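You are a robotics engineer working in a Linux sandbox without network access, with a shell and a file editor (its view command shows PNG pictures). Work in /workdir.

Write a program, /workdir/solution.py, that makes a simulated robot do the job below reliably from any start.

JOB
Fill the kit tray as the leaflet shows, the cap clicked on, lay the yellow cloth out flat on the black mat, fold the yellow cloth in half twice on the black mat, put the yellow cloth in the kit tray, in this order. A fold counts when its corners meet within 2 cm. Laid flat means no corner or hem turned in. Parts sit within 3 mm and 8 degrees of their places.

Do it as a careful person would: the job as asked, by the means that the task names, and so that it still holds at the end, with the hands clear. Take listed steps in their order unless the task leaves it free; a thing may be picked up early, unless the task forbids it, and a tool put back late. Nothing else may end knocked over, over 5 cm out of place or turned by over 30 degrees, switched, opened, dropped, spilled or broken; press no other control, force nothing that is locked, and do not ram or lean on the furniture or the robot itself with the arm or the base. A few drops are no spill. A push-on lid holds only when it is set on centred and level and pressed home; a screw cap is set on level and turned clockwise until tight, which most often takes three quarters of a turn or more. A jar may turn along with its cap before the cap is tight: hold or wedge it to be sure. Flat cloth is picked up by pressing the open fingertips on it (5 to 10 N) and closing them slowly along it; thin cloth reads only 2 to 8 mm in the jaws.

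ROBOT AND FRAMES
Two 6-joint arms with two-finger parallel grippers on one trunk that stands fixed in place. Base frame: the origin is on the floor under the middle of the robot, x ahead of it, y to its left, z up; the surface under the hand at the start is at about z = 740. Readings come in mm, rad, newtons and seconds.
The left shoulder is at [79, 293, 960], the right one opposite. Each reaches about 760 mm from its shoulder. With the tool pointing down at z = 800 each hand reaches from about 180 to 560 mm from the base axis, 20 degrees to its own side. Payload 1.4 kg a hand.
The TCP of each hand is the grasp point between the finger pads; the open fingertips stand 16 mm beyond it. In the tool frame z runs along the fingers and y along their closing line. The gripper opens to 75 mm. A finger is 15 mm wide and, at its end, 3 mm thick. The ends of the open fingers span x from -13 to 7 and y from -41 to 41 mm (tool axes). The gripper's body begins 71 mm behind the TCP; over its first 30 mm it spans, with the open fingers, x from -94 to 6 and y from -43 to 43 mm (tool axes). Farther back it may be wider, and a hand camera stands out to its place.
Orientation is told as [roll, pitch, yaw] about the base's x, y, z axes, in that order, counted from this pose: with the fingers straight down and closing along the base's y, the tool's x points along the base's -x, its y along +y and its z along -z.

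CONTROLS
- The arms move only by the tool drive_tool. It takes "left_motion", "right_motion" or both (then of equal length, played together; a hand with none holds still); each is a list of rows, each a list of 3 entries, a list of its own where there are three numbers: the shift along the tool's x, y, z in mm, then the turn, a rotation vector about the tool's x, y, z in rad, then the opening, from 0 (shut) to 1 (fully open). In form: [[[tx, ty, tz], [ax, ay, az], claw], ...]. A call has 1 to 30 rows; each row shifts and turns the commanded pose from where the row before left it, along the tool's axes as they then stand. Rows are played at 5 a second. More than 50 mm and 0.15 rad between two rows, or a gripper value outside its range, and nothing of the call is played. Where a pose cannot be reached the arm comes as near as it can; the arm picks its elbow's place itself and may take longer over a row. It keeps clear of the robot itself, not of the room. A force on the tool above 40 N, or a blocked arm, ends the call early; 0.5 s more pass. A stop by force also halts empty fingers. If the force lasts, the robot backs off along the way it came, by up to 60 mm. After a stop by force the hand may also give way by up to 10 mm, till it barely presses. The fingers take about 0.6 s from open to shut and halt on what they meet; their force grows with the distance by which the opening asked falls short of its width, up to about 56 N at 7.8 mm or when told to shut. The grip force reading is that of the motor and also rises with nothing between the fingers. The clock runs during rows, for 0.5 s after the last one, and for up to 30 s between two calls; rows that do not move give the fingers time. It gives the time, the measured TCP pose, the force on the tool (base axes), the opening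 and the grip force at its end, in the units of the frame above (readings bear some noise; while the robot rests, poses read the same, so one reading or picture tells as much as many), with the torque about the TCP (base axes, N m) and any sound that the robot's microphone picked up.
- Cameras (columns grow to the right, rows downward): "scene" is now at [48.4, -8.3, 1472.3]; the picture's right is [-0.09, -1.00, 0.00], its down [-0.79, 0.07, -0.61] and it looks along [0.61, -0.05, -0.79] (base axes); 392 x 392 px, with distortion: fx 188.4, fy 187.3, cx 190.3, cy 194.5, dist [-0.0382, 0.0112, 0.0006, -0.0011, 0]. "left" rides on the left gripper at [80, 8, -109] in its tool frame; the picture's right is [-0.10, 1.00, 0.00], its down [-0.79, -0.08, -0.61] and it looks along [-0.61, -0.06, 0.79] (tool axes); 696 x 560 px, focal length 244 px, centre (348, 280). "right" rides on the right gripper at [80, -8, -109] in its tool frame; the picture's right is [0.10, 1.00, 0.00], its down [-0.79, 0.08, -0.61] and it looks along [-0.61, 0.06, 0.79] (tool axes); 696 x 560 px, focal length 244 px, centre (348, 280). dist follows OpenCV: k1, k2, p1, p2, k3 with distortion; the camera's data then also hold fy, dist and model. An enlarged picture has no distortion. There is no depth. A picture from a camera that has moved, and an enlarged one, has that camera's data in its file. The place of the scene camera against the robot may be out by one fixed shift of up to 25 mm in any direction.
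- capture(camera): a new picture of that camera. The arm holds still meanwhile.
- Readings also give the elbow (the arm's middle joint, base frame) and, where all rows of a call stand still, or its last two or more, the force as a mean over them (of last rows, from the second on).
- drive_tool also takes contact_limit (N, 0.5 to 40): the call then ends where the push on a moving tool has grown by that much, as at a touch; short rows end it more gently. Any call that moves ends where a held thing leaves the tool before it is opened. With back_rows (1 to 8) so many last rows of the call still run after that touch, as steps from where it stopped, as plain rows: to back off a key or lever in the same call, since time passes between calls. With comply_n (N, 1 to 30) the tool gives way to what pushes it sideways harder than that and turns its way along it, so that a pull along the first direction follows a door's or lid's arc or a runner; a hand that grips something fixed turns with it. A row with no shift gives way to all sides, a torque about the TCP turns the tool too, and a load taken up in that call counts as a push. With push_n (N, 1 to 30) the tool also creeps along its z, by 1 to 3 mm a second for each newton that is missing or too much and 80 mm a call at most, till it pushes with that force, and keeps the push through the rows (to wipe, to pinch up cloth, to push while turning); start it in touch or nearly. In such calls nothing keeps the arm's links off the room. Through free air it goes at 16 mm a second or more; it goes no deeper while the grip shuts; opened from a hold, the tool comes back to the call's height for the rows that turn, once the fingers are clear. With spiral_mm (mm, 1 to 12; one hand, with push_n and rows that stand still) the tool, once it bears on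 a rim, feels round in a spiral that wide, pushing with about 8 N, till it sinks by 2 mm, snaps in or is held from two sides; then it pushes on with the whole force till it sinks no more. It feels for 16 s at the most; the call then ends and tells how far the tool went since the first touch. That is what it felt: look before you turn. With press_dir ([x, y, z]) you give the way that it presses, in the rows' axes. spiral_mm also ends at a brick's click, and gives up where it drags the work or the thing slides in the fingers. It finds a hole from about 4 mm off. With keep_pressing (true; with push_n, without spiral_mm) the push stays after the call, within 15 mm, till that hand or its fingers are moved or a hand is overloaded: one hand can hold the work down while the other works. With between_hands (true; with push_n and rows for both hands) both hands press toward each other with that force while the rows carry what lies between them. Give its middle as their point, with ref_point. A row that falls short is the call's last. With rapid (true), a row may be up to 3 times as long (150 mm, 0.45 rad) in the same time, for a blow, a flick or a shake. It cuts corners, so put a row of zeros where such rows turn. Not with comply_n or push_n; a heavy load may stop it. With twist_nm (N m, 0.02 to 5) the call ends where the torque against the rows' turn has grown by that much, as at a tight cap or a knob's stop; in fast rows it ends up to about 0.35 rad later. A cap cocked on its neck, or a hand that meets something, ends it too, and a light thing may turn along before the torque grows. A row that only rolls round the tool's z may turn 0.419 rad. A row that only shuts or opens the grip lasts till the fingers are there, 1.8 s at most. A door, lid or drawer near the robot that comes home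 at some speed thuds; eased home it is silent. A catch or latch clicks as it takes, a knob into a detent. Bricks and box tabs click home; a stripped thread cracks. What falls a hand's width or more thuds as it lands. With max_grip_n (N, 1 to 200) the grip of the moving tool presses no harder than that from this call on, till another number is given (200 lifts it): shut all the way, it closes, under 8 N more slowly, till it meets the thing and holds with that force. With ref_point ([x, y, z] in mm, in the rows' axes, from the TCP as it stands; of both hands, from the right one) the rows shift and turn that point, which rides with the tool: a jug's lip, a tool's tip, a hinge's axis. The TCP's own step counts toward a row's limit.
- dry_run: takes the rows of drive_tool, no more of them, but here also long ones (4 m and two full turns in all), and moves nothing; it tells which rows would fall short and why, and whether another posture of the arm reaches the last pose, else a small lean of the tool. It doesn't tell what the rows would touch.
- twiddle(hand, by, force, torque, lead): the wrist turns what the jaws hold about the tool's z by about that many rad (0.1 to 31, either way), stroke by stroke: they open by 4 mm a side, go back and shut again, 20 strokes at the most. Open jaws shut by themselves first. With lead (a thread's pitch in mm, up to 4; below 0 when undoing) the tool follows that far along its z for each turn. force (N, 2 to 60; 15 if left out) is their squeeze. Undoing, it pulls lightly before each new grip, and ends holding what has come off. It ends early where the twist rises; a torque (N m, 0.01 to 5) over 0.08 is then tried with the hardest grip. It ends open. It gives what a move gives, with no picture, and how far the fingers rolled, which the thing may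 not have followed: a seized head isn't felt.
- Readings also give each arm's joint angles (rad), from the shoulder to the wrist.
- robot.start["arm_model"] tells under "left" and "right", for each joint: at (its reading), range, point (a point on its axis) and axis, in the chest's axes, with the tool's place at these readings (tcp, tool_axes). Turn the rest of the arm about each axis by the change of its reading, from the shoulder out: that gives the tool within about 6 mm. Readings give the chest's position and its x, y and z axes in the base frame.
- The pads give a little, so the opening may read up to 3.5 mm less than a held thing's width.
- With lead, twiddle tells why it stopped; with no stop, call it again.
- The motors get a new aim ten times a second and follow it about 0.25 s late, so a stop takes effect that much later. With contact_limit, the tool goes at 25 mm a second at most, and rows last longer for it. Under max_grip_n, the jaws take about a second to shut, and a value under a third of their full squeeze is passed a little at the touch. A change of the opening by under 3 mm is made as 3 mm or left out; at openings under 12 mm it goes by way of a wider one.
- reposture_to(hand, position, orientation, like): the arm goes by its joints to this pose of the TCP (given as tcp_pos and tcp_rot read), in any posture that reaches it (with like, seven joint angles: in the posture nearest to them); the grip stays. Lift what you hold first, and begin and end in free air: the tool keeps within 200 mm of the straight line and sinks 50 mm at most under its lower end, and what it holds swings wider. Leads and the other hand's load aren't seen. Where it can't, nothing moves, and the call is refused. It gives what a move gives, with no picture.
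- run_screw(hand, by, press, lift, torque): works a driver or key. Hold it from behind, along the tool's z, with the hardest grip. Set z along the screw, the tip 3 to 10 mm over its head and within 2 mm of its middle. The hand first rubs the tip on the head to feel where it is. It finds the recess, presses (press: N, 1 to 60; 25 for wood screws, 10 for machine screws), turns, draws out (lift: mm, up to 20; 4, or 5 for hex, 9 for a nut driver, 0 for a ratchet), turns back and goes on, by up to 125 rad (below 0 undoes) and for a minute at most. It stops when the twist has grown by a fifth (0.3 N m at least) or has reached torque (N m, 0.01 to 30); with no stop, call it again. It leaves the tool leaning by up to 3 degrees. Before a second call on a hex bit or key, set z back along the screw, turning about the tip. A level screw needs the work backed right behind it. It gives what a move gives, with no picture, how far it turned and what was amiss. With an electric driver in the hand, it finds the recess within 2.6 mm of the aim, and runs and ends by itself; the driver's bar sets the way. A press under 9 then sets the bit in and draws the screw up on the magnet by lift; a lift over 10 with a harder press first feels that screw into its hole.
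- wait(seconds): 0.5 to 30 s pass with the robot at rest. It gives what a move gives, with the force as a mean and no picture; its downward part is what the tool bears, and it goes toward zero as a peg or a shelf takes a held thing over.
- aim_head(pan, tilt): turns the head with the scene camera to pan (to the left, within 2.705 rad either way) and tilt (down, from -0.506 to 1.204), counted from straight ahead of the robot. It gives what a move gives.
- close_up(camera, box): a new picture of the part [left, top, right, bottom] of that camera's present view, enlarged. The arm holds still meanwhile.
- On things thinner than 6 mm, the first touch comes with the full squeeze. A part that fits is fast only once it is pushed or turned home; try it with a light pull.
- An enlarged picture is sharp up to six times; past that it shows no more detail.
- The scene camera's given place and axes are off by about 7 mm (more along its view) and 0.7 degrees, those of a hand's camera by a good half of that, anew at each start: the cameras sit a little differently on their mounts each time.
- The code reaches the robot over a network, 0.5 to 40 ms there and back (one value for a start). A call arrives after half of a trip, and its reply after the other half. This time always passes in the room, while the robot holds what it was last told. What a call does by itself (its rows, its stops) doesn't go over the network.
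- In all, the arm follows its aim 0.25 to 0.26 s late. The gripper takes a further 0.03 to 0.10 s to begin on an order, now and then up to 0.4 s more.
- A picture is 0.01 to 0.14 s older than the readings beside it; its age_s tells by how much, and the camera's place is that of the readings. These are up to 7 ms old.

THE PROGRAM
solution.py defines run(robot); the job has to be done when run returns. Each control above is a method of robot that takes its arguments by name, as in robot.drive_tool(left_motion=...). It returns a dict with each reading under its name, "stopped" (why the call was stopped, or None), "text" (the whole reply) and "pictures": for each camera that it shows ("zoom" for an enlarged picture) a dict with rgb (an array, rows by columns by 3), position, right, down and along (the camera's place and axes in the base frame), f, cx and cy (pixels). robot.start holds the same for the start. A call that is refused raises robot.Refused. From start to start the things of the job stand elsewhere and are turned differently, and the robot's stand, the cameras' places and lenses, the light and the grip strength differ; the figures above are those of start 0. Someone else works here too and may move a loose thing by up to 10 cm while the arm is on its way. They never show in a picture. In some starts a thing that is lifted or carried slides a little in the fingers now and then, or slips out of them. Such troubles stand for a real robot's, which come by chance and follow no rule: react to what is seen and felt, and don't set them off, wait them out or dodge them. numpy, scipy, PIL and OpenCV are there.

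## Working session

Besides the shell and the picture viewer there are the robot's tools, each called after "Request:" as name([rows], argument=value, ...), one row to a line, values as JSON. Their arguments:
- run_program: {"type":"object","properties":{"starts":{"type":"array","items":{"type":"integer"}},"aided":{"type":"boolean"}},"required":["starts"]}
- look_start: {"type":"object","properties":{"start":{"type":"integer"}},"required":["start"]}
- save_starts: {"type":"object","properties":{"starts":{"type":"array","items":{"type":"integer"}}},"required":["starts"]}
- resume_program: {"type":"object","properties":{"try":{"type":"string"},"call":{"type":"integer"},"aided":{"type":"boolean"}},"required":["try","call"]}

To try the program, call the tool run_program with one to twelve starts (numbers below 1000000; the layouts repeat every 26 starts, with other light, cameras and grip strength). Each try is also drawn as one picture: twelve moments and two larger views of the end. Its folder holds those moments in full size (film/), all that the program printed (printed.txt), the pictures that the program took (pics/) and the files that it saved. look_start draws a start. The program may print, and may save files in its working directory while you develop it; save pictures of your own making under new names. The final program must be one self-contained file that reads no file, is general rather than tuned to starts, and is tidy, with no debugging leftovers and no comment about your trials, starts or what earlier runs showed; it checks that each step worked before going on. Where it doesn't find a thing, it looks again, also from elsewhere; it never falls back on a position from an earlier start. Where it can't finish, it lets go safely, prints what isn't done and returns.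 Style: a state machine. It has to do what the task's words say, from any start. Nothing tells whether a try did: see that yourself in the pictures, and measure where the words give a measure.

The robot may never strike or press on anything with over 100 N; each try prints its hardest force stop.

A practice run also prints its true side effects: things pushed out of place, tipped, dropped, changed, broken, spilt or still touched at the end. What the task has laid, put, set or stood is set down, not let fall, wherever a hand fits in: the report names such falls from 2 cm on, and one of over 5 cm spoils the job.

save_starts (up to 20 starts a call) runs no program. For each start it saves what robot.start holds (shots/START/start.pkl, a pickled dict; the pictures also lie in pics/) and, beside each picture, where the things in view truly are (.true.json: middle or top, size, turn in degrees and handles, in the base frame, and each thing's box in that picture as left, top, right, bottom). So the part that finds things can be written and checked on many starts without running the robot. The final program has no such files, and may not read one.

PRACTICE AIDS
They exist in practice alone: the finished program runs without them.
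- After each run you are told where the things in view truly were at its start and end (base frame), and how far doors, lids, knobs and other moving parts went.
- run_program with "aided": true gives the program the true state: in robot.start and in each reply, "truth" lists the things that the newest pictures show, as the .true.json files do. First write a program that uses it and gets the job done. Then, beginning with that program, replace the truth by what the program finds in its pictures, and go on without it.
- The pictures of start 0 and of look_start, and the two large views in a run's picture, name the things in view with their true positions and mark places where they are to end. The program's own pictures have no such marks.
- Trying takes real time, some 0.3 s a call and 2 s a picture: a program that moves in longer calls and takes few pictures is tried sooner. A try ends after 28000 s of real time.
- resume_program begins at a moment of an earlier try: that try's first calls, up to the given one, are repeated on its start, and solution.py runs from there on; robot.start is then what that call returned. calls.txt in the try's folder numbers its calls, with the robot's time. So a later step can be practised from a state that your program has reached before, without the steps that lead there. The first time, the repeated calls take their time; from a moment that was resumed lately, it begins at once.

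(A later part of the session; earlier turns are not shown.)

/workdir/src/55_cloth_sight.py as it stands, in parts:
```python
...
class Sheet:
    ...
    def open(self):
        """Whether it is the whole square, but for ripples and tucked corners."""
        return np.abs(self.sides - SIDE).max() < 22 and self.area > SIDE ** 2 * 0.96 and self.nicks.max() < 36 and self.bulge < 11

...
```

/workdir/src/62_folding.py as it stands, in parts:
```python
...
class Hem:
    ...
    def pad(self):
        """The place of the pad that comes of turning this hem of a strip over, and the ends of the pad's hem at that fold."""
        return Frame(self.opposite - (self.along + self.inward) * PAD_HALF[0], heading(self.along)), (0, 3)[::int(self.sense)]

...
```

```bash
cd /workdir && for s in 107 128 105 114 123 112 111 127 124 121 120; do grep -H "out of reach\|stopped" runs/173_start$s/spy.txt | grep -v "contact_limit" | sed 's/runs.173_start//; s/spy.txt//; s/approached as far as the arm can//' | cut -c1-330; done; grep -n "HAND\b\|def balls" -A6 src/20_arm.py | sed -n 1,60p
```

```text
107/:393 493.1 drive_tool {'left_motion': 8, 'right_motion': 8} stopped in row 7 (right hand): the held thing left the tool; the commanded pose is now the measured one stopped in row 7 (right hand): the held thing left the tool; the commanded pose is now the measured one [[505.3, -157.9, 773.8], 3.1, [0.1, 0.9, 0.0], [354.0, -14
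107/:481 664.1 drive_tool {'left_motion': 30, 'right_motion': 30}  right hand out of reach, : row 13 (row 13: the arm would meet the robot's body; short by 22.0 mm and 0.035 rad) [[387.8, 453.5, 973.8], 41.6, [-0.9, 0.7, 0.1], [161.2, -221.2, 937.5], 41.6, [0.2, -1.7, 1.6]]
107/:570 818.8 drive_tool {'left_motion': 30, 'right_motion': 30}  right hand out of reach, : row 17 (row 17: the arm would meet the robot's body; short by 18.0 mm and 0.017 rad) [[443.4, 336.9, 948.8], 41.8, [-6.9, -0.6, -1.6], [138.6, -173.5, 917.4], 42.2, [2.1, 0.3, 1.3]]
107/:676 1005.8 drive_tool {'left_motion': 8, 'right_motion': 8} stopped in row 7 (right hand): the held thing left the tool; the commanded pose is now the measured one stopped in row 7 (right hand): the held thing left the tool; the commanded pose is now the measured one [[305.6, -89.4, 768.5], 2.1, [-0.2, -1.1, -0.9], [221.6, 
107/:747 1148.2 drive_tool {'left_motion': 8} stopped in row 4 (left hand): the held thing left the tool; the commanded pose is now the measured one stopped in row 4 (left hand): the held thing left the tool; the commanded pose is now the measured one [[516.3, -175.4, 769.0], 24.8, [4.2, -4.9, 0.1]]
128/:63 85.2 drive_tool {'right_motion': 16} stopped in row 1 (right hand): the held thing left the tool; the commanded pose is now the measured one stopped in row 1 (right hand): the held thing left the tool; the commanded pose is now the measured one [[575.8, -256.6, 813.2], 7.8, [-4.3, -0.3, -0.1]]
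128/:371 475.7 drive_tool {'left_motion': 27, 'right_motion': 27}  right hand out of reach, : row 11 (row 11: the arm would meet the robot's body; short by 13.0 mm and 0.035 rad) [[358.8, 403.5, 959.2], 41.6, [-6.5, -1.3, -2.8], [156.5, -240.8, 913.4], 42.0, [3.7, 0.3, 1.4]]
105/:1164 1490.1 drive_tool {'right_motion': 1}  right hand out of reach, : row 1 (row 1: the arm would meet the other arm; short by 4.0 mm and 0.017 rad) | hardest press of base, trunk or arm so far: 33 N [[420.7, 198.6, 792.5], 52.2, [-3.1, -1.9, -0.5]]
124/:293 344.7 drive_tool {'left_motion': 8} stopped in row 7 (left hand): the held thing left the tool; the commanded pose is now the measured one stopped in row 7 (left hand): the held thing left the tool; the commanded pose is now the measured one [[373.6, 82.8, 759.5], 5.4, [1.5, 0.1, 0.3]]
120/:497 638.4 drive_tool {'left_motion': 8, 'right_motion': 8} stopped in row 7 (right hand): the held thing left the tool; the commanded pose is now the measured one stopped in row 7 (right hand): the held thing left the tool; the commanded pose is now the measured one [[470.7, -141.6, 769.9], 2.2, [1.2, -1.1, 0.3], [378.2, -2
120/:794 1179.1 drive_tool {'left_motion': 4, 'right_motion': 4}  right hand out of reach, : row 2 (row 2: the arm would meet the robot's body; short by 5.0 mm and 0.0 rad) [[315.6, 37.4, 780.9], 50.0, [-0.3, -1.3, -1.6], [186.8, -119.8, 788.7], 50.0, [-0.1, 0.3, -1.3]]
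14:    HAND = np.array([[-20, -20, -45, 26], [-20, 20, -45, 26], [-18, -24, -88, 30], [-18, 24, -88, 30],
15-                     [-68, -24, -88, 30], [-68, 24, -88, 30], [-44, 0, -130, 38], [-44, 0, -170, 38], [-44, 0, -225, 40],
16-                     [10, 0, -135, 16], [45, 0, -125, 16], [84, 0, -114, 21]], float)
17-    FINGER = np.array([[-9, 2, 10, 7], [1, 2, 10, 7], [-16, 4, -8, 9], [-1, 4, -8, 9], [-25, 6, -28, 11], [-4, 6, -28, 11],
18-                       [-34, 9, -50, 15], [-8, 9, -50, 15]], float)
19-
20-    def __init__(self, name, start):
--
271:        """Like HAND, with the fingers as they stand at this gap."""
272-        finger = cls.FINGER + [0, gap / 2, 0, 0]
273:        return np.vstack([finger, finger * [1, -1, 1, 1], cls.HAND[2:]])
274-
275:    def balls(self, positions, axes, gap=None):
276-        """Centres and radii of balls that cover the arm, for any number of its hand's poses.
277-
278-        They fit the fingers closely if their gap is given."""
279-        azimuth, shoulder, elbow = np.moveaxis(self.link_angles(positions - self.error[12:15], axes)[0][..., :3, None], -2, 0)
280-        out = np.concatenate([np.cos(azimuth), np.sin(azimuth), 0 * azimuth], -1)
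281-        joints = [np.r_[self.base, self.point[1, 2]] + self.error[12:15] + out * norm(self.point[1, :2] - self.base)]
--
287:        hand = np.vstack([self.HAND, [0, 0, 0, 25]]) if gap is None else self.hand_balls(gap)
288-        hand = hand[hand[:, 2] > -160]
289-        centres = [np.linspace(*joints[:2], 4, False, axis=-2), np.linspace(*joints[1:], 7, axis=-2),
290-                   np.stack([wrist, wrist - 55 * palm, motor], -2), positions[..., None, :] + hand[:, :3] @ np.swapaxes(axes, -1, -2)]
291-        return np.concatenate(centres, -2), np.r_[np.full(10, 40.0), 45, 40, 47, 37, hand[:, 3]]
292-
293-
```

```bash
cd /workdir && grep -v "^STATE survey\|stands" runs/173_start123/log.txt | cut -c1-130 | head -70; grep -h "side effects\|Side effects\|pushed\|dropped" runs/173_start123/printed.txt | head
```

```text
STATE calibrate 0.0 0 0
STATE fill 86.6 6 96
spray insert right tilt 0.4 [493. -52. 744.]
   sight spray [-0.8  3.1  0.2]
   gap 30.8 miss [ 3.   0.1 -0.4]
   in hand [-0.3  0.5  0. ] [-0.1 -0.6  0.1] [np.float64(0.77), np.float64(0.68)]
   hole [-2.   1.3] 3.4 0.63
   hole [-1.9  1.4] 3.1 0.64
   lined up 15 [-1.2 -0.2] height 2.3
   dipped 16.0 [-1.3  0.3 -3.8] [-6.4 -3.6  3.7]
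   hole [-2.6  2. ] 1.9 0.6
   in hand [ 0.  -0.2 -1.3] [-0. -1.  0.] [np.float64(0.77), np.float64(0.39)]
   by touch [-1.7 -2.   0. ] moved [-0.5 -1.3  1.6]
   hole [-1.7  1.3] 4.0 0.66
   hole [-2.2  2. ] 2.8 0.66
   lined up 0 [ 0.  -0.4] height 7.7
   dipped 12.5 [ -3.8  -2.6 -16.3] [-0.9 -0.5 -0.1]
   in 0.8 [-0.2 -0.4  3.7] 0
STATE fill 137.3 8 153
cap insert right tilt 0.4 [488. -54. 810.]
   sight cap [ 1.  -2.2  0.1]
   gap 23.8 miss [ 0.1  0.9 -1.7]
   in hand [-2.   0.2  2.7] [-0.   0.2  0. ] [np.float64(1.0), np.float64(0.54)]
   spray [0.1 1.3 0.3] [0. 0.] 0.62
   spray [-0.1  1.6  0.5] [ 0.1 -0. ] 0.62
   lined up 1 [-0.4 -0.2] height 6.2
   dipped 2.5 [-1.3 -0.7 -1.1] [-2.5 -0.2  1.5]
   lined up 4 [-0.6 -0.1] height 7.0
   dipped 12.5 [  2.1  -0.2 -10. ] [-2.1 -1.1  0.8]
   in -0.9 [-4.2 -3.2  1.8] 0
   pressed 6 -2.1 [1.4 0.7 6.5] 0
   pressed 10 -4.2 [-1.7 -0.5 11.2] 1
STATE fill 178.8 10 196
brush insert right tilt 0.3 [538. -83. 744.]
   sight brush [ 1.4  1.  -0.1]
   gap 19.8 miss [-0.7 -0.7 -1.8]
   in hand [-1.  -0.1  1. ] [ 0.1 -1.  -0. ] [np.float64(0.77), np.float64(0.77)]
   hole [-0.3  0.4] 3.1 0.77
   hole [-0.7  0.1] 2.5 0.78
   lined up 3 [0.1 0.6] height 6.6
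   dipped 16.0 [-0.8  0.6 -3.7] [2.4 2.3 7.1]
   hole [-0.3 -1.2] 1.6 0.8
   in hand [ 0.6  0.1 -1.6] [-0.  -0.6  0. ] [np.float64(0.86), np.float64(0.64)]
   by touch [-3.4  1.1  0. ] moved [-1.1 -0.6  1.7]
   hole [ 0.2 -1.3] 3.2 0.79
   hole [ 0.1 -1.3] 2.7 0.81
   lined up 6 [0.1 0.4] height 8.7
   dipped 2.0 [ 0.5  0.1 -5.3] [ 0.8 -0.2  1. ]
   in 1.1 [-0.4 -0.2  1.5] 0
STATE fill 224.3 11 248
tube insert right tilt 0.4 [ 586. -110.  744.]
   sight tube [1.3 2.8 0.1]
   gap 24.8 miss [0.1 2.  0. ]
   in hand [-2.   0.2  1.5] [-0.1 -1.7  0. ] [np.float64(0.71), np.float64(0.81)]
   hole [ 0.1 -2.1] 4.0 0.88
   hole [ 0.  -2.7] 3.6 0.88
   lined up 15 [-0.8 -0.5] height 1.5
   dipped 2.0 [-1.2  0.2 -4.5] [10.6  4.   2.3]
   in 17.0 [3.4 1.4 7.3] 0
   pressed 3 17.2 [-6.3 -2.7  3. ] 0
   pressed 6 16.8 [1.8 0.2 7.5] 0
   hole [-2.2  0.3] 2.0 0.9
   in hand [ 0.3  0.1 -1.3] [-0.1 -0.8  0. ] [np.float64(0.94), np.float64(0.92)]
   by touch [-2.4 -2.5  0. ] moved [-2.6 -1.9  3.8]
   hole [-0.2 -0.1] 3.7 0.87
TROUBLE the right hand cannot reach [ 593. -106.  829.]
   in hand [-1.6  0.3  4. ] [-0.1 -0.6  0. ] [np.float64(1.0), np.float64(1.0)]
STATE fill 276.6 13 311
tube insert right tilt 0.4 [ 586. -110.  744.]
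   sight tube [ 0.9  2.9 -0.3]
```

```bash
cd /workdir && sed -n '1,/^class Drag/p' src/59_parts.py
```

```text
# ---------------------------------------------------------------- handling the parts

class Hold:
    """A way for an arm to hold a part: the hand's axes, and the TCP's place against the part's foot."""

    def __init__(self, arm, part, pose, axes, offset):
        self.arm, self.part, self.pose, self.axes, self.offset = arm, part, pose, axes, offset


class PartHands:
    """Picks up the parts, stands them on the bench, and puts them in their places."""

    TILTS = np.r_[np.arange(-9, 11) * 0.1, 1.1, 1.15, 1.2, 1.23]
    STAND_OFF = 70.0

    def __init__(self, rig, bench):
        self.rig, self.bench = rig, bench
        self.part = self.inside = None

    def holds(self, arm, part, pose, rise):
        """For each tilt of the hand against the part: the cost (inf if there is none), axes and offset of the best hold."""
        foot, axis = pose
        swings = np.arange(-9, 10) * 0.2 if axis[2] > 0.7 else np.zeros(2)
        facings = at(towards(heading(foot[:2] - arm.base) + swings), -TABLE_Z) if axis[2] > 0.7 else np.array([UP, -UP])
        tilts = self.TILTS[:, None, None]
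        x, z = -facings * np.cos(tilts) - axis * np.sin(tilts), facings * np.sin(tilts) - axis * np.cos(tilts)
        axes = np.stack([x, np.cross(z, x), z], -1)
        # The fingertips stay above the foam; the flattest holds, for far parts, take them high up and by the fingertips.
        along = (3 if part is CAP else Tray.FOAM - Tray.FLOOR + 5) + TIP * np.cos(tilts) + 10 * np.abs(np.sin(tilts))
        position = foot + np.where(tilts > 1.05, axis * min(part.height - 10, 60) - z * 9, axis * along)
        position = position + UP * np.maximum(tcp_for(at([0, 0], 3), axes) - position, 0)
        outward = at(unit(foot[:2] - arm.base), -TABLE_Z) * np.where(tilts > 1.05, 2, 6)
        stations = np.array([position + outward, position + UP * rise, position - z * self.STAND_OFF])
        room = arm.rough_joints(stations, axes)[1].min(0)
        good, clear = room > 0.08, np.zeros(room.shape)
        ignore = (part.name, "foam", "near rim", "far rim") + ("spray",) * (part is CAP and rise > 30)
        clear[good] = self.rig.clearance(stations[:, good], axes[good], ignore, skim=8, gap=2 * part.radius + 22).min(0)
        cost = 0.06 * swings ** 2 + 0.04 / np.maximum(room, 0.01) + 3 / np.maximum(clear, 0.1)
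        cost = np.where(good & (clear > 5), cost, np.inf)
        best = np.arange(len(cost)), self.rig.varied(cost).argmin(1)
        return cost[best] + 0.5 * (self.TILTS - 0.25) ** 2, axes[best], position[best] - foot

    def plan(self, part, source, target, rise):
        """The cost and the holds at both ends for taking a part from one pose to another with one hand."""
        best = (np.inf, None, None)
        for arm in self.rig.arms:
            ends = [self.holds(arm, part, source, 25), self.holds(arm, part, target, rise)]
            cost = ends[0][0] + ends[1][0]
            i = self.rig.varied(cost).argmin()
            if cost[i] < best[0]:
                best = (cost[i], *(Hold(arm, part, pose, end[1][i], end[2][i]) for pose, end in zip((source, target), ends)))
        return best

    def seat_cost(self, part, tray):
        """How awkward it is, at best, to put the part in its place in a tray that stands so."""
        return min(self.holds(arm, part, tray.seat(part), 40)[0].min() for arm in self.rig.arms)

    def free_spots(self, part):
        """Places on and behind the mat where a part can stand well apart from everything else."""
        spots = self.rig.mat.world(np.stack(grid(np.arange(-110, 241, 50), np.arange(-150, 151, 50)), -1))
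        gaps = [norm(np.maximum(np.abs(frame.local(spots)) - half, 0))
                for name, (frame, half, _) in self.rig.obstacles.items() if name != part.name]
        gaps.append(norm(spots[:, None] - self.bench.cloth).min(1))
        return spots[np.min(gaps, 0) > 50]

    def plan_relay(self, part, spots, target):
        """Like plan, by way of that one of the spots from which the part is best taken on to the target."""
        source, best = self.bench.poses[part], (np.inf, None, None)
        for xy in spots:
            cost, *holds = self.plan(part, source, (at(xy), UP), 25)
            if cost < 2 * best[0]:
                cost = 0.3 * cost + min(self.plan(part, (at(xy), UP), target, 40)[0], 10 + norm(xy - target[0][:2]) / 100)
                best = min(best, (cost + norm(xy - source[0][:2]) / 3000, *holds), key=lambda option: option[0])
        return best

    def sight(self, hold):
        """Look at the part from before it; its pose, or None."""
        arm, part = hold.arm, hold.part
        around = np.vstack([part.hull(*hold.pose) + np.r_[offset, 0] for offset in box_corners([18, 18])])
        return (self.bench.spot(part, self.rig.hand_zoom(arm, around), hold.pose[0], 35)
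                or self.bench.spot(part, self.rig.hand_view(arm), hold.pose[0]))

    def pick(self, hold):
        """True if the hand has lifted the part."""
        rig, arm, part, axes = self.rig, hold.arm, hold.part, hold.axes
        back, opening = axes[:, 2] * self.STAND_OFF, (2 * part.radius + 22) / FULL_GAP
        rig.park(rig.other(arm))
        rig.swing({arm: rig.joint_path(arm, [(hold.pose[0] + hold.offset - back, axes)])[0]}, claws={arm: opening})
        pose = self.sight(hold)
        log('   sight', part.name, pose and (pose[0] - hold.pose[0]).round(1))
        if pose is None or norm(pose[0] - hold.pose[0]) > 20 or pose[1] @ hold.pose[1] < 0.97:
            return False
        position = pose[0] + hold.offset
        position = next((position - axes[:, 2] * short for short in (0, 3) if arm.reach((position - axes[:, 2] * short, axes), 0.03) is not None),
                        position - axes[:, 2] * 6)
        rig.line(arm, (position - back * 0.7, axes), (position - back * 0.2, axes), step=12)
        rig.line(arm, (position, axes), step=7)
        rig.settle(arm, within=3)
        rig.grip({arm: 0}, 7, max_grip_n=30)
        hand = arm.pose
        log('   gap', arm.gap, 'miss', (hand[0] - position).round(1))
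        self.part = part
        if abs(arm.gap - 2 * part.radius + 1) > 4:
            self.release(arm)
            return False
        self.bench.put(part, None)
        self.take_in(arm, ((pose[0] - hand[0]) @ hand[1] * [1, 0, 1], unit(pose[1] @ hand[1] * [1, 0, 1])))
        return rig.shift(arm, UP * 25, step=8)

    def take_in(self, arm, inside):
        """Note the part's pose in the tool's axes."""
        self.inside, arm.load = inside, self.part.balls(*inside)

    def held(self, hand):
        return hand[0] + hand[1] @ self.inside[0], hand[1] @ self.inside[1]

    def hand_for(self, axes, pose):
        """The hand's pose, with about these axes, that brings the held part to this pose."""
        axis = axes @ self.inside[1]
        axes = rot(unit(np.cross(axis, pose[1])) * np.arccos(np.clip(axis @ pose[1], -1, 1))) @ axes
        return pose[0] - axes @ self.inside[0], axes

    def measure(self, arm, part):
        """See how the part sits in the fingers; gives the picture, or None if the part is not there."""
        view = self.rig.hand_zoom(arm, part.hull(*self.held(arm.pose)), 20)
        hand, (foot, axis) = view.hand, self.inside
        grip = -(foot @ axis)

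        def pose(x):
            turned = rot([x[4], x[3], 0]) @ axis
            return hand[0] + hand[1] @ (foot + (axis - turned) * grip + x[:3]), hand[1] @ turned

        slips = np.array([np.r_[axis * down + np.cross([0, 1, 0], axis) * out, turn, 0]
                          for down, out, turn in zip(*grid(np.arange(-6, 19, 3), np.arange(-6, 7, 3), np.arange(-3, 4) * 0.1))])
        scores = part.scores(view, *map(np.array, zip(*map(pose, slips))))
        fits = [part.fit(view, lambda x: pose(slip + x), [2.5, 0.4, 2.5, 0.03, 0.005], 4) for slip in (np.zeros(5), slips[scores.argmax()])]
        (seen, direction), share = fits[int(fits[1][1] > fits[0][1] + 0.15)]
        log('   in hand', ((seen - hand[0]) @ hand[1] - foot).round(1), np.degrees(np.cross(axis, direction @ hand[1])).round(1), [round(f[1], 2) for f in fits]); SNAP(view, part.name)
        if share < 0.4:
            return None
        self.take_in(arm, ((seen - hand[0]) @ hand[1], direction @ hand[1]))
        return view

    def release(self, arm):
        rig = self.rig
        arm.relax()
        rig.grip({arm: arm.claw}, 1)
        rig.grip({arm: (2 * self.part.radius + 20) / FULL_GAP}, 4, max_grip_n=200)
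        self.part, arm.load = None, np.empty((0, 4))
        position, axes = arm.goal
        rig.line(arm, (position - axes[:, 2] * self.STAND_OFF, axes), step=12)

    def bring(self, hold, height):
        """Carry the part to this height above its new place; False if it was lost on the way."""
        rig, arm = self.rig, hold.arm
        rig.swing({arm: rig.joint_path(arm, [self.hand_for(hold.axes, (hold.pose[0] + UP * height, hold.pose[1]))])[0]}, step=25)
        return arm.gap > 2 * hold.part.radius - 6

    def set_down(self, hold):
        rig, arm, part = self.rig, hold.arm, hold.part
        if not self.bring(hold, 25):
            return False
        self.measure(arm, part)
        rig.line(arm, self.hand_for(hold.axes, (hold.pose[0] + UP * 8, hold.pose[1])), step=8)
        rig.line(arm, self.hand_for(hold.axes, (hold.pose[0] - UP * 5, hold.pose[1])), step=3)
        self.bench.put(part, (at(self.held(arm.pose)[0]), hold.pose[1]))
        self.release(arm)
        return True

    def put_aside(self, arm):
        """Stand the held part on the nearest free spot that the hand can serve."""
        position, axes = arm.pose
        for xy in sorted(self.free_spots(self.part), key=lambda spot: norm(spot - position[:2])):
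            for turn in heading(xy - arm.base) - heading(axes[:2, 2] - axes[:2, 0]) + np.array([0, 0.5, -0.5, 1, -1]):
                there, turned = self.hand_for(rot_z(turn) @ axes, (at(xy), UP))
                stations = there + np.array([0 * UP, UP * 30, -turned[:, 2] * self.STAND_OFF])
                if self.rig.allows(arm, stations, np.array([turned] * 3), clear=4, skim=8).all():
                    return self.set_down(Hold(arm, self.part, (at(xy), UP), turned, None))
        return False

    def mouth(self, arm, part):
        """The middle of the rim that the held part has to pass, as the hand's camera shows it, or None."""
        rig, tray = self.rig, self.bench.tray
        if part is CAP:
            foot, axis = self.bench.poses[SPRAY]
            view = rig.hand_zoom(arm, SPRAY.hull(foot + axis * 12, axis))
            view.hide(CAP.hull(*self.held(view.hand)))
            view.hide(at(foot[:2] + box_corners([19, 19]), 18), 0)
            (seen, axis), share = SPRAY.fit(view, lambda x: (foot + x[:3], rot([x[3], x[4], 0]) @ UP), [6, 6, 3, 0.015, 0.015], 8)
            log('   spray', (seen - foot).round(1), np.degrees(axis[:2]).round(1), round(share, 2)); SNAP(view)
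            return seen + axis * COLLAR if share > 0.4 else None
        view = rig.hand_zoom(arm, tray.foam_corners())
        for other, place in [(part, self.held(view.hand)), *self.bench.poses.items()]:
            view.hide(other.hull(*place), 3)
        seen, rise, share = tray.fitted(view, 10, 3)
        log('   hole', (seen.hole(part.name) - tray.hole(part.name)).round(1), round(rise, 1), round(share, 2)); SNAP(view)
        return at(seen.hole(part.name), Tray.FOAM + rise) if share > 0.35 else None

    def landing(self, q, arm, height):
        """Where the held part's foot comes to a height if the shoulder alone lowers it, and how each joint moves that point."""
        position, tool, axes, points = arm.true_chain(q)
        foot = self.held((position, tool))[0]
        slopes = np.cross(axes, foot - points)
        fall = slopes[1] / slopes[1, 2]
        return foot + fall * (height - foot[2]), (slopes - np.outer(slopes[:, 2], fall))[:, :2], slopes[1, 2]

    def hover(self, hold, mouth, height):
        """Come down to this height, to where the shoulder alone would lower the part on to the mouth."""
        arm = hold.arm
        point = mouth + UP * height
        point = point + mouth - self.landing(self.rig.joint_path(arm, [self.hand_for(hold.axes, (point, UP))])[0], arm, mouth[2])[0]
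        self.rig.line(arm, *[self.hand_for(hold.axes, (point + UP * rise, UP)) for rise in (8, 0)], step=5)

    def dip(self, arm, mouth, depth):
        """Line the part up over the mouth and lower it by the shoulder alone; True once it is in by this depth."""
        rig = self.rig
        for n in range(16):
            point, slopes, _ = self.landing(arm.q, arm, mouth[2])
            turns = np.zeros(6)
            turns[[0, 3]] = np.linalg.solve(slopes[[0, 3]].T, (mouth - point)[:2])
            turns *= np.abs(turns) * norm(slopes) > 0.5 + 0.02 * n
            if not turns.any():
                break
            arm.nudge(turns)
            rig.grip({arm: arm.claw}, 1)
        point, _, lever = self.landing(arm.q, arm, mouth[2])
        log('   lined up', n, (point - mouth)[:2].round(1), 'height', round(self.held(arm.pose)[0][2] - mouth[2], 1))
        start = np.r_[arm.aim[0], arm.q[1], arm.aim[2:]]
        height = self.held(arm.pose)[0][2] - mouth[2]
        for below in np.arange(depth - 2, depth + 13, 3.5):
            end = start - np.eye(6)[1] * (height + below) / lever
            rig.play({arm: np.linspace(arm.aim, end, 2 + int(abs((end - arm.aim)[1] * lever) / 4))[1:]})
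            if self.held(arm.pose)[0][2] < mouth[2] - depth:
                break
        log('   dipped', below, (self.held(arm.pose)[0] - mouth).round(1), arm.force); TRUTH(G['part'])
        return self.held(arm.pose)[0][2] < mouth[2] - depth

    def gauge(self, arm, part):
        """With the part resting on the rim, its distance from the camera can be told exactly."""
        mouth, view = self.mouth(arm, part), self.measure(arm, part)
        if mouth is None or view is None:
            return False
        foot = self.held(view.hand)[0]
        ray = foot + unit((view.position - foot) * [1, 1, 0]) * part.radius - view.position
        foot = foot + ray * np.clip((mouth[2] - foot[2]) / ray[2], -0.06, 0.06)
        log('   by touch', (foot - mouth).round(1), 'moved', (foot - self.held(view.hand)[0]).round(1))
        self.take_in(arm, ((foot - view.hand[0]) @ view.hand[1], self.inside[1]))
        return True

    def insert(self, hold):
        """Set the part lightly on its hole, or the cap on the spray, with a better aim each time, until it goes home."""
        rig, arm, part = self.rig, hold.arm, hold.part
        G['part'] = part
        depth, height = (COLLAR - CAP_SEAT, 18) if part is CAP else (Tray.FOAM - Tray.FLOOR, 8)
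        if not self.bring(hold, depth + height + 10) or self.measure(arm, part) is None:
            return False
        for lead in (0, 0, 0, 1.2, -1.2, 0, 2.2, -2.2, 0):
            mouth = self.mouth(arm, part)
            if mouth is not None:
                self.hover(hold, mouth, height)
                mouth = self.mouth(arm, part)
            if mouth is None:
                return False
            mouth = mouth + unit((mouth - arm.camera(arm.pose)[0]) * [1, 1, 0]) * lead
            if part is CAP:
                self.dip(arm, mouth + UP * 10, 1)
            if self.dip(arm, mouth, 4) and self.press_home(arm, part, mouth[2] - depth):
                self.bench.put(part, self.bench.seat(part))
                self.release(arm)
                return True
            found = self.gauge(arm, part)
            arm.relax()
            rig.shift(arm, UP * (height + 10 + max(mouth[2] - self.held(arm.pose)[0][2], 0)), step=6)
            if not found:
                return False
        return False

    def press_home(self, arm, part, level):
        """True if the part goes down to its seat; the cap is pressed until it snaps on."""
        rig, snaps = self.rig, self.rig.snaps
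        arm.relax()
        rig.shift(arm, UP * (level - 2 - self.held(arm.pose)[0][2]), step=4)
        log('   in', round(self.held(arm.pose)[0][2] - level, 1), arm.force, rig.snaps - snaps)
        for force in (6, 10, 15, 22) if part is CAP else (3, 6):
            if rig.snaps > snaps or part is not CAP and self.held(arm.pose)[0][2] < level + 2.5:
                break
            rig.play({arm: np.linspace(arm.aim, arm.q + arm.give(arm.q, -UP * force), 4)[1:]})
            log('   pressed', force, round(self.held(arm.pose)[0][2] - level, 1), arm.force, rig.snaps - snaps)
        TRUTH(part)
        return rig.snaps > snaps if part is CAP else self.held(arm.pose)[0][2] < level + 8


class Drag:
```

```bash
cd /workdir && grep -v "^STATE survey\|stands" runs/173_start123/log.txt | cut -c1-130 | sed -n 70,100p;  grep -v "^STATE survey\|stands" runs/173_start112/log.txt | cut -c1-130 | sed -n 1,32p | tail -22; ls runs/173_start112/pics | tail -5; ls runs/173_start112/pics | wc -l; sed -n '/^class WhitePart/,$p' src/40_tray.py
```

```text
   sight tube [ 0.9  2.9 -0.3]
   gap 24.8 miss [ 1.3  1.7 -0.4]
   in hand [-0.6  0.1  0.4] [-0.1 -1.9  0. ] [np.float64(0.85), np.float64(0.67)]
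   hole [-0.3 -0.5] 4.1 0.88
   hole [-0.8 -0. ] 3.3 0.85
   lined up 9 [0.2 0. ] height 1.2
   dipped 12.5 [-0.4 -0.1 -4.4] [-7.2 -2.   0.6]
   in 17.6 [0.7 0.5 6.8] 0
   pressed 3 17.6 [-6.3 -3.1  2.4] 0
   pressed 6 17.4 [3.6 0.4 6.9] 0
   hole [-1.9  0.4] 2.5 0.88
   in hand [ 1.7  0.2 -2.3] [-0.1  1.1  0. ] [np.float64(0.92), np.float64(0.78)]
   by touch [-2.2 -0.6  0. ] moved [-2.3 -1.6  3.5]
TROUBLE the right hand cannot reach [ 590. -105.  825.]
   in hand [-0.9  0.2  2.1] [-0.1 -1.3  0. ] [np.float64(0.83), np.float64(0.85)]
STATE fill 323.4 15 368
relay inf inf
TROUBLE no hand can take a part where it has to go
STATE fill 326.2 16 374
relay inf inf
TROUBLE no hand can take a part where it has to go
STATE fill 328.6 17 378
relay inf inf
TROUBLE no hand can take a part where it has to go
STATE fill 331.1 18 383
relay inf inf
TROUBLE no hand can take a part where it has to go
STATE fill 333.6 19 388
relay inf inf
TROUBLE no hand can take a part where it has to go
STATE fill 336.1 20 393
   peeked cap None
   peeked cap None
TROUBLE the cap is not in view
   peeked cap None
   peeked cap None
   peeked cap None
   peeked cap None
   peeked cap None
   peeked cap None
   peeked cap None
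   peeked cap None
   peeked cap None
   peeked cap None
   peeked cap None
TROUBLE the cap is not in view
   peeked cap None
   peeked cap None
   peeked cap None
   peeked cap None
   peeked cap None
   peeked cap None
   peeked cap None
756_zoom.png
759_zoom.json
759_zoom.png
762_zoom.json
762_zoom.png
648
class WhitePart(Part):
    """A plain white cylinder, known by its outline alone."""

    LIKELY = 0.78

    def __init__(self, name, radius, height):
        super().__init__(name, radius, height, None, None)

    def tone(self, view):
        """Brightness, and how much redder than the greenish bench."""
        gray, rgb = (cv2.GaussianBlur(image, (0, 0), max(0.5, view.f / size)) for image, size in ((view.gray, 700), (view.rgb, 500)))
        return np.dstack([np.log(gray + 5), 5 * (rgb[..., 0] - rgb[..., 1]) / (gray + 40)])

    def outline(self, eye, feet, axes, count):
        """Points and outward directions round the end that faces the eye, along the sides and round the far end."""
        near = np.sum((eye - feet) * axes, -1)[..., None, None] > self.height / 2
        sides, normals = self.surface(eye, feet, axes, np.zeros(3), np.array([0.0, 1.0, -1.0]))
        front, axes = normals[..., :1, :], axes[..., None, :]
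        angles = np.r_[np.linspace(-np.pi, np.pi, 2 * count, endpoint=False), np.linspace(-1, 1, count // 2)][:, None]
        rings = np.cos(angles) * front + np.sin(angles) * np.cross(axes, front)
        heights = self.height * np.where(np.arange(len(angles))[:, None] < 2 * count, near, ~near)
        steps = np.repeat(np.linspace(3, self.height - 3, count // 2), 2)[:, None]
        pick = [1, 2] * (count // 2)
        points = [feet[..., None, :] + axes * heights + rings * (self.radius - 0.2), sides[..., pick, :] + axes * steps]
        return np.concatenate(points, -2), np.concatenate([rings, normals[..., pick, :]], -2)

    def contour(self, eye, foot, axis):
        points, outward = self.outline(eye, foot, axis, 16)
        return points, np.where(np.arange(len(points))[:, None] < 40, np.cross(axis, outward), axis), outward

    @staticmethod
    def is_edge(inner, outer):
        return unit(outer - inner) * (norm(outer - inner) > 0.03)[..., None]

    def guesses(self, view):
        light = (view.gray > 0.5 * np.percentile(view.gray, 90)) & (np.ptp(view.balanced, axis=-1) < 0.3 * view.gray)
        pixels = np.argwhere(light & (view.hidden == 0))[:, ::-1]
        tops = at(np.unique(np.rint(view.on_table(pixels, self.height) / 1.5), axis=0) * 1.5, self.height)
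        inner, outer = (sample(self.tone(view), view.project(tops[:, None] + at(towards(np.arange(10) * np.pi / 5) * radius, -TABLE_Z)))
                        for radius in (self.radius - 2.5, self.radius + 2.5))
        disc = np.clip(norm(inner - outer) / 0.05, 0, 1).mean(1) - 3 * norm(inner.std(1))
        feet = at(tops[np.argsort(-disc)[:1500]])
        return feet, 0 * feet + UP

    def scores(self, view, feet, axes):
        points, outward = self.outline(view.position, feet, axes, 8)
        pixels = [view.project(points + outward * step) for step in (-2.0, 2.0)]
        inner, outer = (sample(self.tone(view), values) for values in pixels)
        edges = np.clip(norm(np.maximum(inner - outer, [0.5, 0] * (outer - inner))) / 0.06, 0, 1) * view.sees(pixels[0])
        return edges.mean(1) - 2 * norm(inner[:, :16].std(1))


SPRAY = Part("spray", 16.0, 87.0, blueness, [(0.0, 27.5), (55.7, 63.0)])
TUBE = Part("tube", 13.0, 66.0, greenness, [(0.0, 55.5)])
BRUSH = Part("brush", 10.2, 72.0, redness, [(0.0, 42.7)])
CAP = WhitePart("cap", 12.4, 26.0)
PARTS = (SPRAY, CAP, BRUSH, TUBE)            # in the leaflet's order
CAP_SEAT, COLLAR = 66.5, 75.5               # heights on the spray: of the cap's rim when it is on, and of the collar's top
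```

```bash
cd /workdir && python3 - <<'E'
import cv2, numpy as np, glob
def row(fs, h=380): return np.hstack([cv2.resize(im, (int(im.shape[1]*h/im.shape[0]), h)) for im in map(cv2.imread, fs)])
a = sorted(glob.glob('runs/173_start112/pics/*.png'))
import re
n = [l for l in open('runs/173_start112/spy.txt') if 'close_up' in l and ("'left'" in l or "'right'" in l)][:14]
print([l.split()[0] for l in n])
k = [int(l.split()[0]) for l in n]
b = [f for f in a if int(f.split('/')[-1][:3]) in k[:4]]
print(b)
r1 = row(b[:3]); 
fs = sorted(glob.glob('runs/173_start123/film/*.png')); r2 = row([fs[i] for i in (6, 8, 10, 11)], 300)
w = max(r1.shape[1], r2.shape[1]); pad = lambda r: np.pad(r, ((0,0),(0,w-r.shape[1]),(0,0)))
cv2.imwrite('view/a.png', np.vstack([pad(r1), pad(r2)]))
E
```

```text
['11', '28', '62', '67', '71', '75', '79', '83', '87', '91', '95', '98', '101', '121']
['runs/173_start112/pics/062_zoom.png', 'runs/173_start112/pics/067_zoom.png']
```

View /workdir/view/a.png

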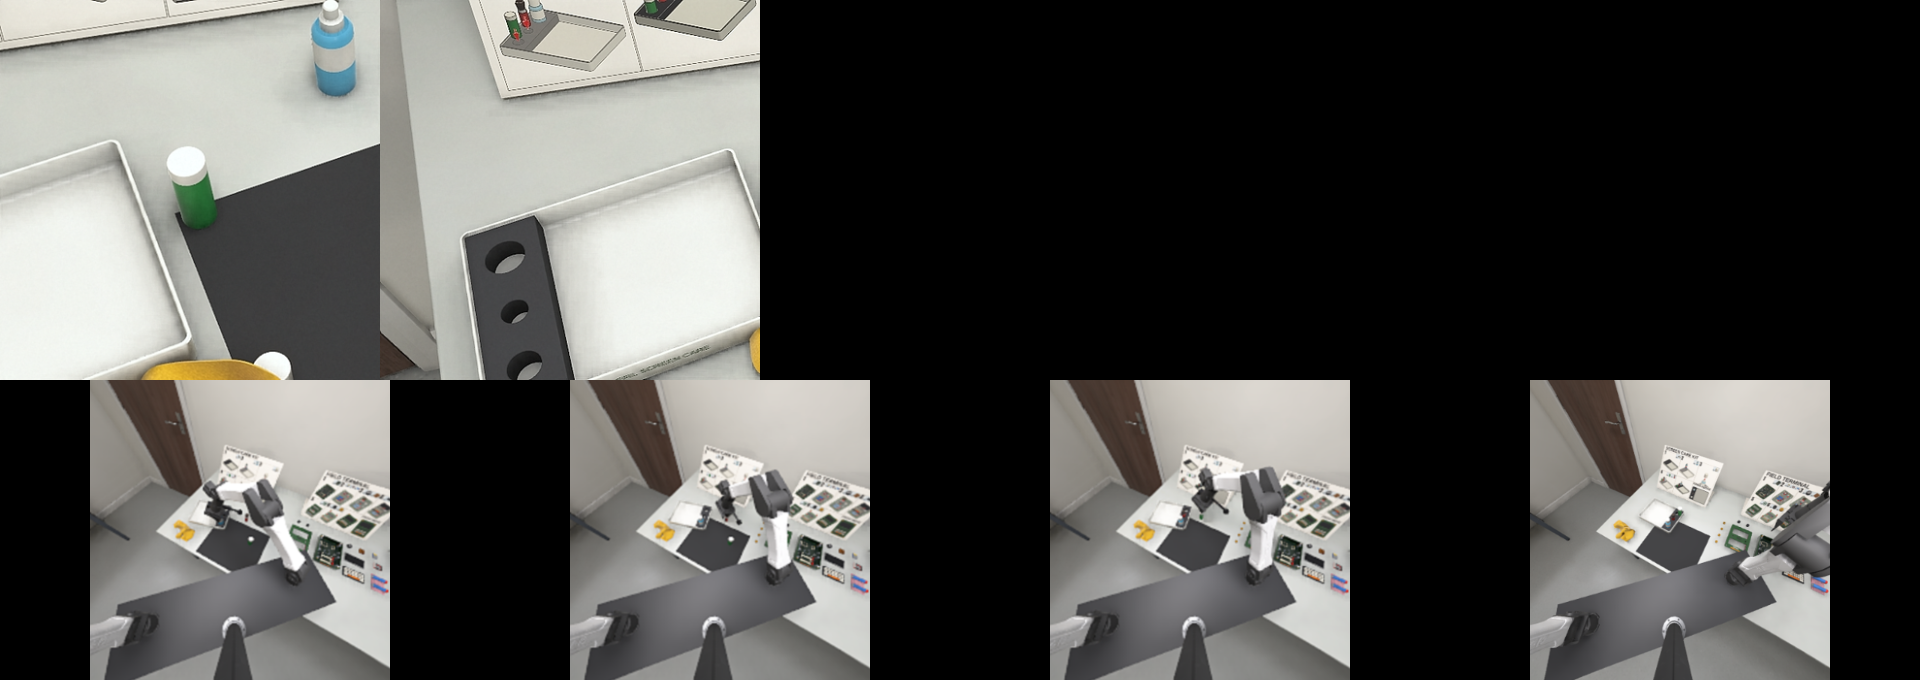

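```bash
cd /workdir && grep -B7 "cannot reach\|finger stuck" runs/173_start105/log.txt | sed 's/np.float64//g' | cut -c1-140; sed -n '/^class Part/,/^class WhitePart/p' src/40_tray.py | sed -n '/def find/,/def fit/p'; grep -n "def hide" -A22 src/10_geometry.py; grep -n "contact_limit" runs/173_start105/spy.txt | cut -c1-260 | tail -9
```

```text
   lean [('left', (0.45), (0.2)), ('right', (0.46), (-0.1))]
    laid near [-5, -6, 2] [-16, -23, 1] far [-14, 6, 9] [1, -9, 1] tip [19, -108, 18] max 268
    swivel near [-3, -8, 2] [-13, -26, 1] far [-12, 7, 8] [2, -9, 1] tip [38, -111, 2] max 266
STATE quarter 558.9 44 820
   pin [78. 39.] [ 0.1 -1. ] 46.0
    pinned near [-2, -8, 2] [-12, -25, 1] far [-12, 8, 7] [3, -8, 1] tip [37, -111, 2] max 266
MARK pinned call + 472
TROUBLE the left hand cannot reach [340. 169. 763.]
--
   lean [('left', (0.45), (0.2)), ('right', (0.66), (-0.1))]
    laid near [-6, -2, 3] [-7, -13, 1] far [-4, 11, 6] [-2, -2, 2] tip [18, -112, 18] max 255
    swivel near [-6, -3, 3] [-7, -13, 1] far [-4, 11, 6] [-2, -2, 2] tip [36, -111, 2] max 255
STATE quarter 730.9 63 1159
   pin [77. 39.] [ 0.1 -1. ] 46.0
    pinned near [-6, -3, 3] [-7, -13, 1] far [-4, 11, 6] [-2, -2, 2] tip [36, -110, 2] max 255
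MARK pinned call + 583
TROUBLE a finger stuck on the mat
    def find(self, view, allowed):
        """The part's pose on the bench, where allowed(xy) is true, or None."""
        feet, axes = self.guesses(view)
        feet, axes = feet[allowed(feet[:, :2])], axes[allowed(feet[:, :2])]
        if len(feet) == 0:
            return None
        scores = self.scores(view, feet, axes) - 0.05 * (axes[:, 2] < 0.5)
        fits = []
        for choice in (axes[:, 2] > 0.5, axes[:, 2] < 0.5):
            best = np.argmax(np.where(choice, scores, -1))
            if choice[best] and scores[best] > max(self.LIKELY, scores.max() - 0.2):
                foot, axis = feet[best], axes[best]
                pose, share = self.fit(view, lambda x: (foot + x[:3], rot_z(x[3]) @ axis), [6, 6, 0.5, 0.2], 5)
                fits.append((share + 0.1 * axis[2], pose))
        share, pose = max(fits, key=lambda fit: fit[0], default=(0, None))
        return pose if share > 0.28 else None


class WhitePart(Part):
145:    def hide(self, points, margin=0):
146-        self.hidden |= self.covered(points, margin)
147-
148-
149-def sample(image, pixels):
150-    """Bilinear values of an image at pixels of any shape."""
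151-    pixels = np.asarray(pixels, np.float32)
152-    flat = pixels.reshape(-1, 2)
153-    padded = np.zeros((-(-max(len(flat), 1) // 512) * 512, 2), np.float32)
154-    padded[:len(flat)] = np.clip(flat, -9, 9999)
155-    values = cv2.remap(image, padded.reshape(-1, 512, 2), None, cv2.INTER_LINEAR,
156-                       borderMode=cv2.BORDER_REPLICATE)
157-    return values.reshape((-1,) + image.shape[2:])[:len(flat)].reshape(pixels.shape[:-1] + image.shape[2:])
158-
159-
160-def pixel_normals(view, points, tangents, outward, pose=None):
161-    """Pixels of the points of a contour, and its outward normals in the picture."""
162-    pixels = view.project(points, pose)
163-    normals = left_of(unit(view.project(points + tangents, pose) - pixels))
164-    side = np.sign(np.sum(normals * (view.project(points + outward, pose) - pixels), -1))
165-    return pixels, normals * side[:, None]
166-
167-
585:585 741.1 drive_tool {'left_motion': 4, 'contact_limit': 16} stopped in row 4 (left hand): the force on the tool changed by as much as was asked (forearm on the robot's body); the commanded pose now lies on the row's line, as far along as the tool got left
588:588 744.0 drive_tool {'left_motion': 4, 'contact_limit': 16} stopped in row 2 (left hand): the force on the tool changed by as much as was asked (forearm on the robot's body); the commanded pose now lies on the row's line, as far along as the tool got the 
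590:590 746.3 drive_tool {'left_motion': 4, 'contact_limit': 16} stopped in row 3 (left hand): the force on the tool changed by as much as was asked (forearm on the robot's body); the commanded pose now lies on the row's line, as far along as the tool got the 
592:592 748.5 drive_tool {'left_motion': 4, 'contact_limit': 16} stopped in row 3 (left hand): the force on the tool changed by as much as was asked (forearm on the robot's body); the commanded pose now lies on the row's line, as far along as the tool got the 
594:594 750.6 drive_tool {'left_motion': 4, 'contact_limit': 16} stopped in row 3 (left hand): the force on the tool changed by as much as was asked (forearm on the robot's body); the commanded pose now lies on the row's line, as far along as the tool got the 
```

```bash
cd /workdir && sed -n '583,586p' runs/173_start105/spy.txt | sed 's/stopped in row[^[]*//' | cut -c1-260; grep -l "robot's body)" runs/1[5-7]*/spy.txt; grep -h -o "([a-z ]* on [a-z' ]*)" runs/1[5-7]*/spy.txt | sort | uniq -c; sed -n '20,60p;225,298p' src/20_arm.py
```

```text
583 None capture {'camera': 'scene'}   []
584 738.8 drive_tool {'left_motion': 4}  the left forearm leant on something, up to 20 N [[323.3, 175.5, 745.6], 27.9, [2.8, 2.1, 12.0]]
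585 741.1 drive_tool {'left_motion': 4, 'contact_limit': 16} [[336.1, 183.1, 747.9], 28.1, [0.2, -0.3, -0.5]]
586 741.8 reposture_to {'hand': 'left', 'position': [336.09954400752804, 183.09967100582776, 747.9001492112282], 'orientation': [-1.0120039158580818, 0.08199825250156323, 0.8460025545841984], 'like': [-0.07226743409632866, 0.9051795965036594, 0.0, 2.7847868403
runs/173_start105/spy.txt
     10 (forearm on the robot's body)
    def __init__(self, name, start):
        model = start["arm_model"][name]
        self.name, self.side = name, 1 if name == "left" else -1
        self.joints = [i for i, axis in enumerate(model["axis"]) if any(axis)]
        chest = np.array(start["chest position"], float)
        self.axis = unit(np.array(model["axis"])[self.joints])
        self.point = np.array(model["point"])[self.joints] + chest
        self.home = np.array(model["at"])[self.joints]
        self.limits = np.array(model["range"])[self.joints]
        self.rest = (np.array(model["tcp"]) + chest, Rotation.from_matrix(np.array(model["tool_axes"]).T).as_matrix())
        self.base = self.point[0, :2]
        self.measure_links()
        self.error = self.USUAL.copy()
        self.doubt = np.diag(self.SPREAD ** 2)
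        self.sightings, self.tip_rays = [], None
        self.q = self.home.copy()
        self.update(start)
        self.lens = View(start["pictures"][name])
        position, axes = self.reading
        self.mount = (axes.T @ (self.lens.position - position), axes.T @ self.lens.axes)
        self.friction = np.array([3.0, 11.0, 7.0, 5.0, 6.0, 4.0]) / 1000
        self.claw = self.gap / FULL_GAP
        self.load = np.empty((0, 4))
        self.rest_here()

    def rest_here(self):
        """Go on from where the hand is; the robot's own commanded pose is then known only roughly."""
        self.aim, self.lead = self.q.copy(), np.zeros(6)
        self.command, self.in_step = self.reading, False

    def relax(self):
        """Aim at where the joints are, so that the hand presses on nothing."""
        self.aim, self.lead = self.q.copy(), np.zeros(6)

    def nudge(self, turns):
        """Lead the joints that are to turn a little further than before, until they slip."""
        senses = np.sign(turns)
        strain = np.maximum(senses * (self.aim + self.lead - self.q) + 0.0015, 0.6 * self.friction + 0.6 * np.abs(turns))
        self.aim = np.where(senses, self.q + turns, self.aim)
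        self.lead = np.where(senses, senses * strain - turns, self.lead)

                miss = twist_between(reckoned, camera)
                weighted = slope.T @ information / (1 + miss @ information @ miss / tolerance) ** 2
                normal, pull = normal + weighted @ slope, pull + weighted @ miss
            if self.tip_rays is not None:
                miss = self.tip_misfit(self.error[18:])
                slope = np.zeros((len(miss), len(self.error)))
                slope[:, 18:] = np.array([(self.tip_misfit(self.error[18:] + d) - miss) / 1e-4
                                          for d in np.eye(6) * 1e-4]).T
                normal, pull = normal + slope.T @ slope, pull - slope.T @ miss
            self.doubt = np.linalg.inv(normal)
            self.error = self.error + self.doubt @ pull

    def tip_directions(self, twist):
        """Where the open fingertips' near corners lie for a camera that sits off its mount by twist."""
        position, axes = shifted(self.mount, twist)
        local = (np.array([[6.0, -38.7, TIP], [6.0, 38.7, TIP]]) - position) @ axes
        return local[:, :2] / local[:, 2:]

    def tip_misfit(self, twist):
        return (self.tip_directions(twist) - self.tip_rays).ravel() / 0.001

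    def fingers(self, gap):
        """Corner points, in the tool's axes, of the two fingers and of the gripper's body."""
        finger = np.array([[6, 0, TIP], [6, 3, TIP], [-13, 0, TIP], [-13, 3, TIP],
                           [8, 0, -62], [8, 20, -62], [-50, 0, -62], [-50, 20, -62]]) + [0, gap / 2, 0]
        body = np.array(list(itertools.product([8, -94], [-58, 58], [-62, -135])), float)
        return finger, finger * [1, -1, 1], body

    def outline(self, pose, gap=FULL_GAP):
        """Points on the fingers, the gripper's body and the camera, in the world."""
        camera = self.mount[0] + np.array(list(itertools.product([-22, 22], repeat=3)))
        return pose[0] + np.vstack(self.fingers(gap) + (camera,)) @ pose[1].T

    def hulls(self):
        """Point sets whose convex hulls cover the whole arm as it stands."""
        position, tool, _, points = self.true_chain(self.q)
        cube = np.array(list(itertools.product([-1, 1], repeat=3)), float)
        hulls = [position + part @ tool.T for part in self.fingers(self.gap)]
        mount = position + tool @ [-10, 0, -125]
        links = [(points[0], points[1], 50), (points[1], points[2], 42), (points[2], points[3], 50),
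                 (points[3], points[4], 42), (points[4], position + tool @ [-44, 0, -100], 32),
                 (mount, position + tool @ self.mount[0], 20)]
        return hulls + [np.vstack([a + cube * size, b + cube * size]) for a, b, size in links]

    @classmethod
    def hand_balls(cls, gap):
        """Like HAND, with the fingers as they stand at this gap."""
        finger = cls.FINGER + [0, gap / 2, 0, 0]
        return np.vstack([finger, finger * [1, -1, 1, 1], cls.HAND[2:]])

    def balls(self, positions, axes, gap=None):
        """Centres and radii of balls that cover the arm, for any number of its hand's poses.

        They fit the fingers closely if their gap is given."""
        azimuth, shoulder, elbow = np.moveaxis(self.link_angles(positions - self.error[12:15], axes)[0][..., :3, None], -2, 0)
        out = np.concatenate([np.cos(azimuth), np.sin(azimuth), 0 * azimuth], -1)
        joints = [np.r_[self.base, self.point[1, 2]] + self.error[12:15] + out * norm(self.point[1, :2] - self.base)]
        for length, angle in zip(self.lengths, (shoulder, shoulder + elbow)):
            joints.append(joints[-1] + length * (np.sin(angle) * out + np.cos(angle) * UP))
        wrist = positions + axes @ self.wrist
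        palm = unit(wrist - joints[2])
        motor = wrist + 63 * np.cross(palm, np.cross(UP, out))
        hand = np.vstack([self.HAND, [0, 0, 0, 25]]) if gap is None else self.hand_balls(gap)
        hand = hand[hand[:, 2] > -160]
        centres = [np.linspace(*joints[:2], 4, False, axis=-2), np.linspace(*joints[1:], 7, axis=-2),
                   np.stack([wrist, wrist - 55 * palm, motor], -2), positions[..., None, :] + hand[:, :3] @ np.swapaxes(axes, -1, -2)]
        return np.concatenate(centres, -2), np.r_[np.full(10, 40.0), 45, 40, 47, 37, hand[:, 3]]


def ball_gap(first, second):
    """How far apart two sets of balls are; either may be any number of such sets."""
    squares = [np.sum(centres ** 2, -1) for centres, _ in (first, second)]
    distances = squares[0][..., :, None] + squares[1][..., None, :] - 2 * first[0] @ np.swapaxes(second[0], -1, -2)
    return (np.sqrt(np.abs(distances)) - first[1][:, None] - second[1]).min((-2, -1))
```

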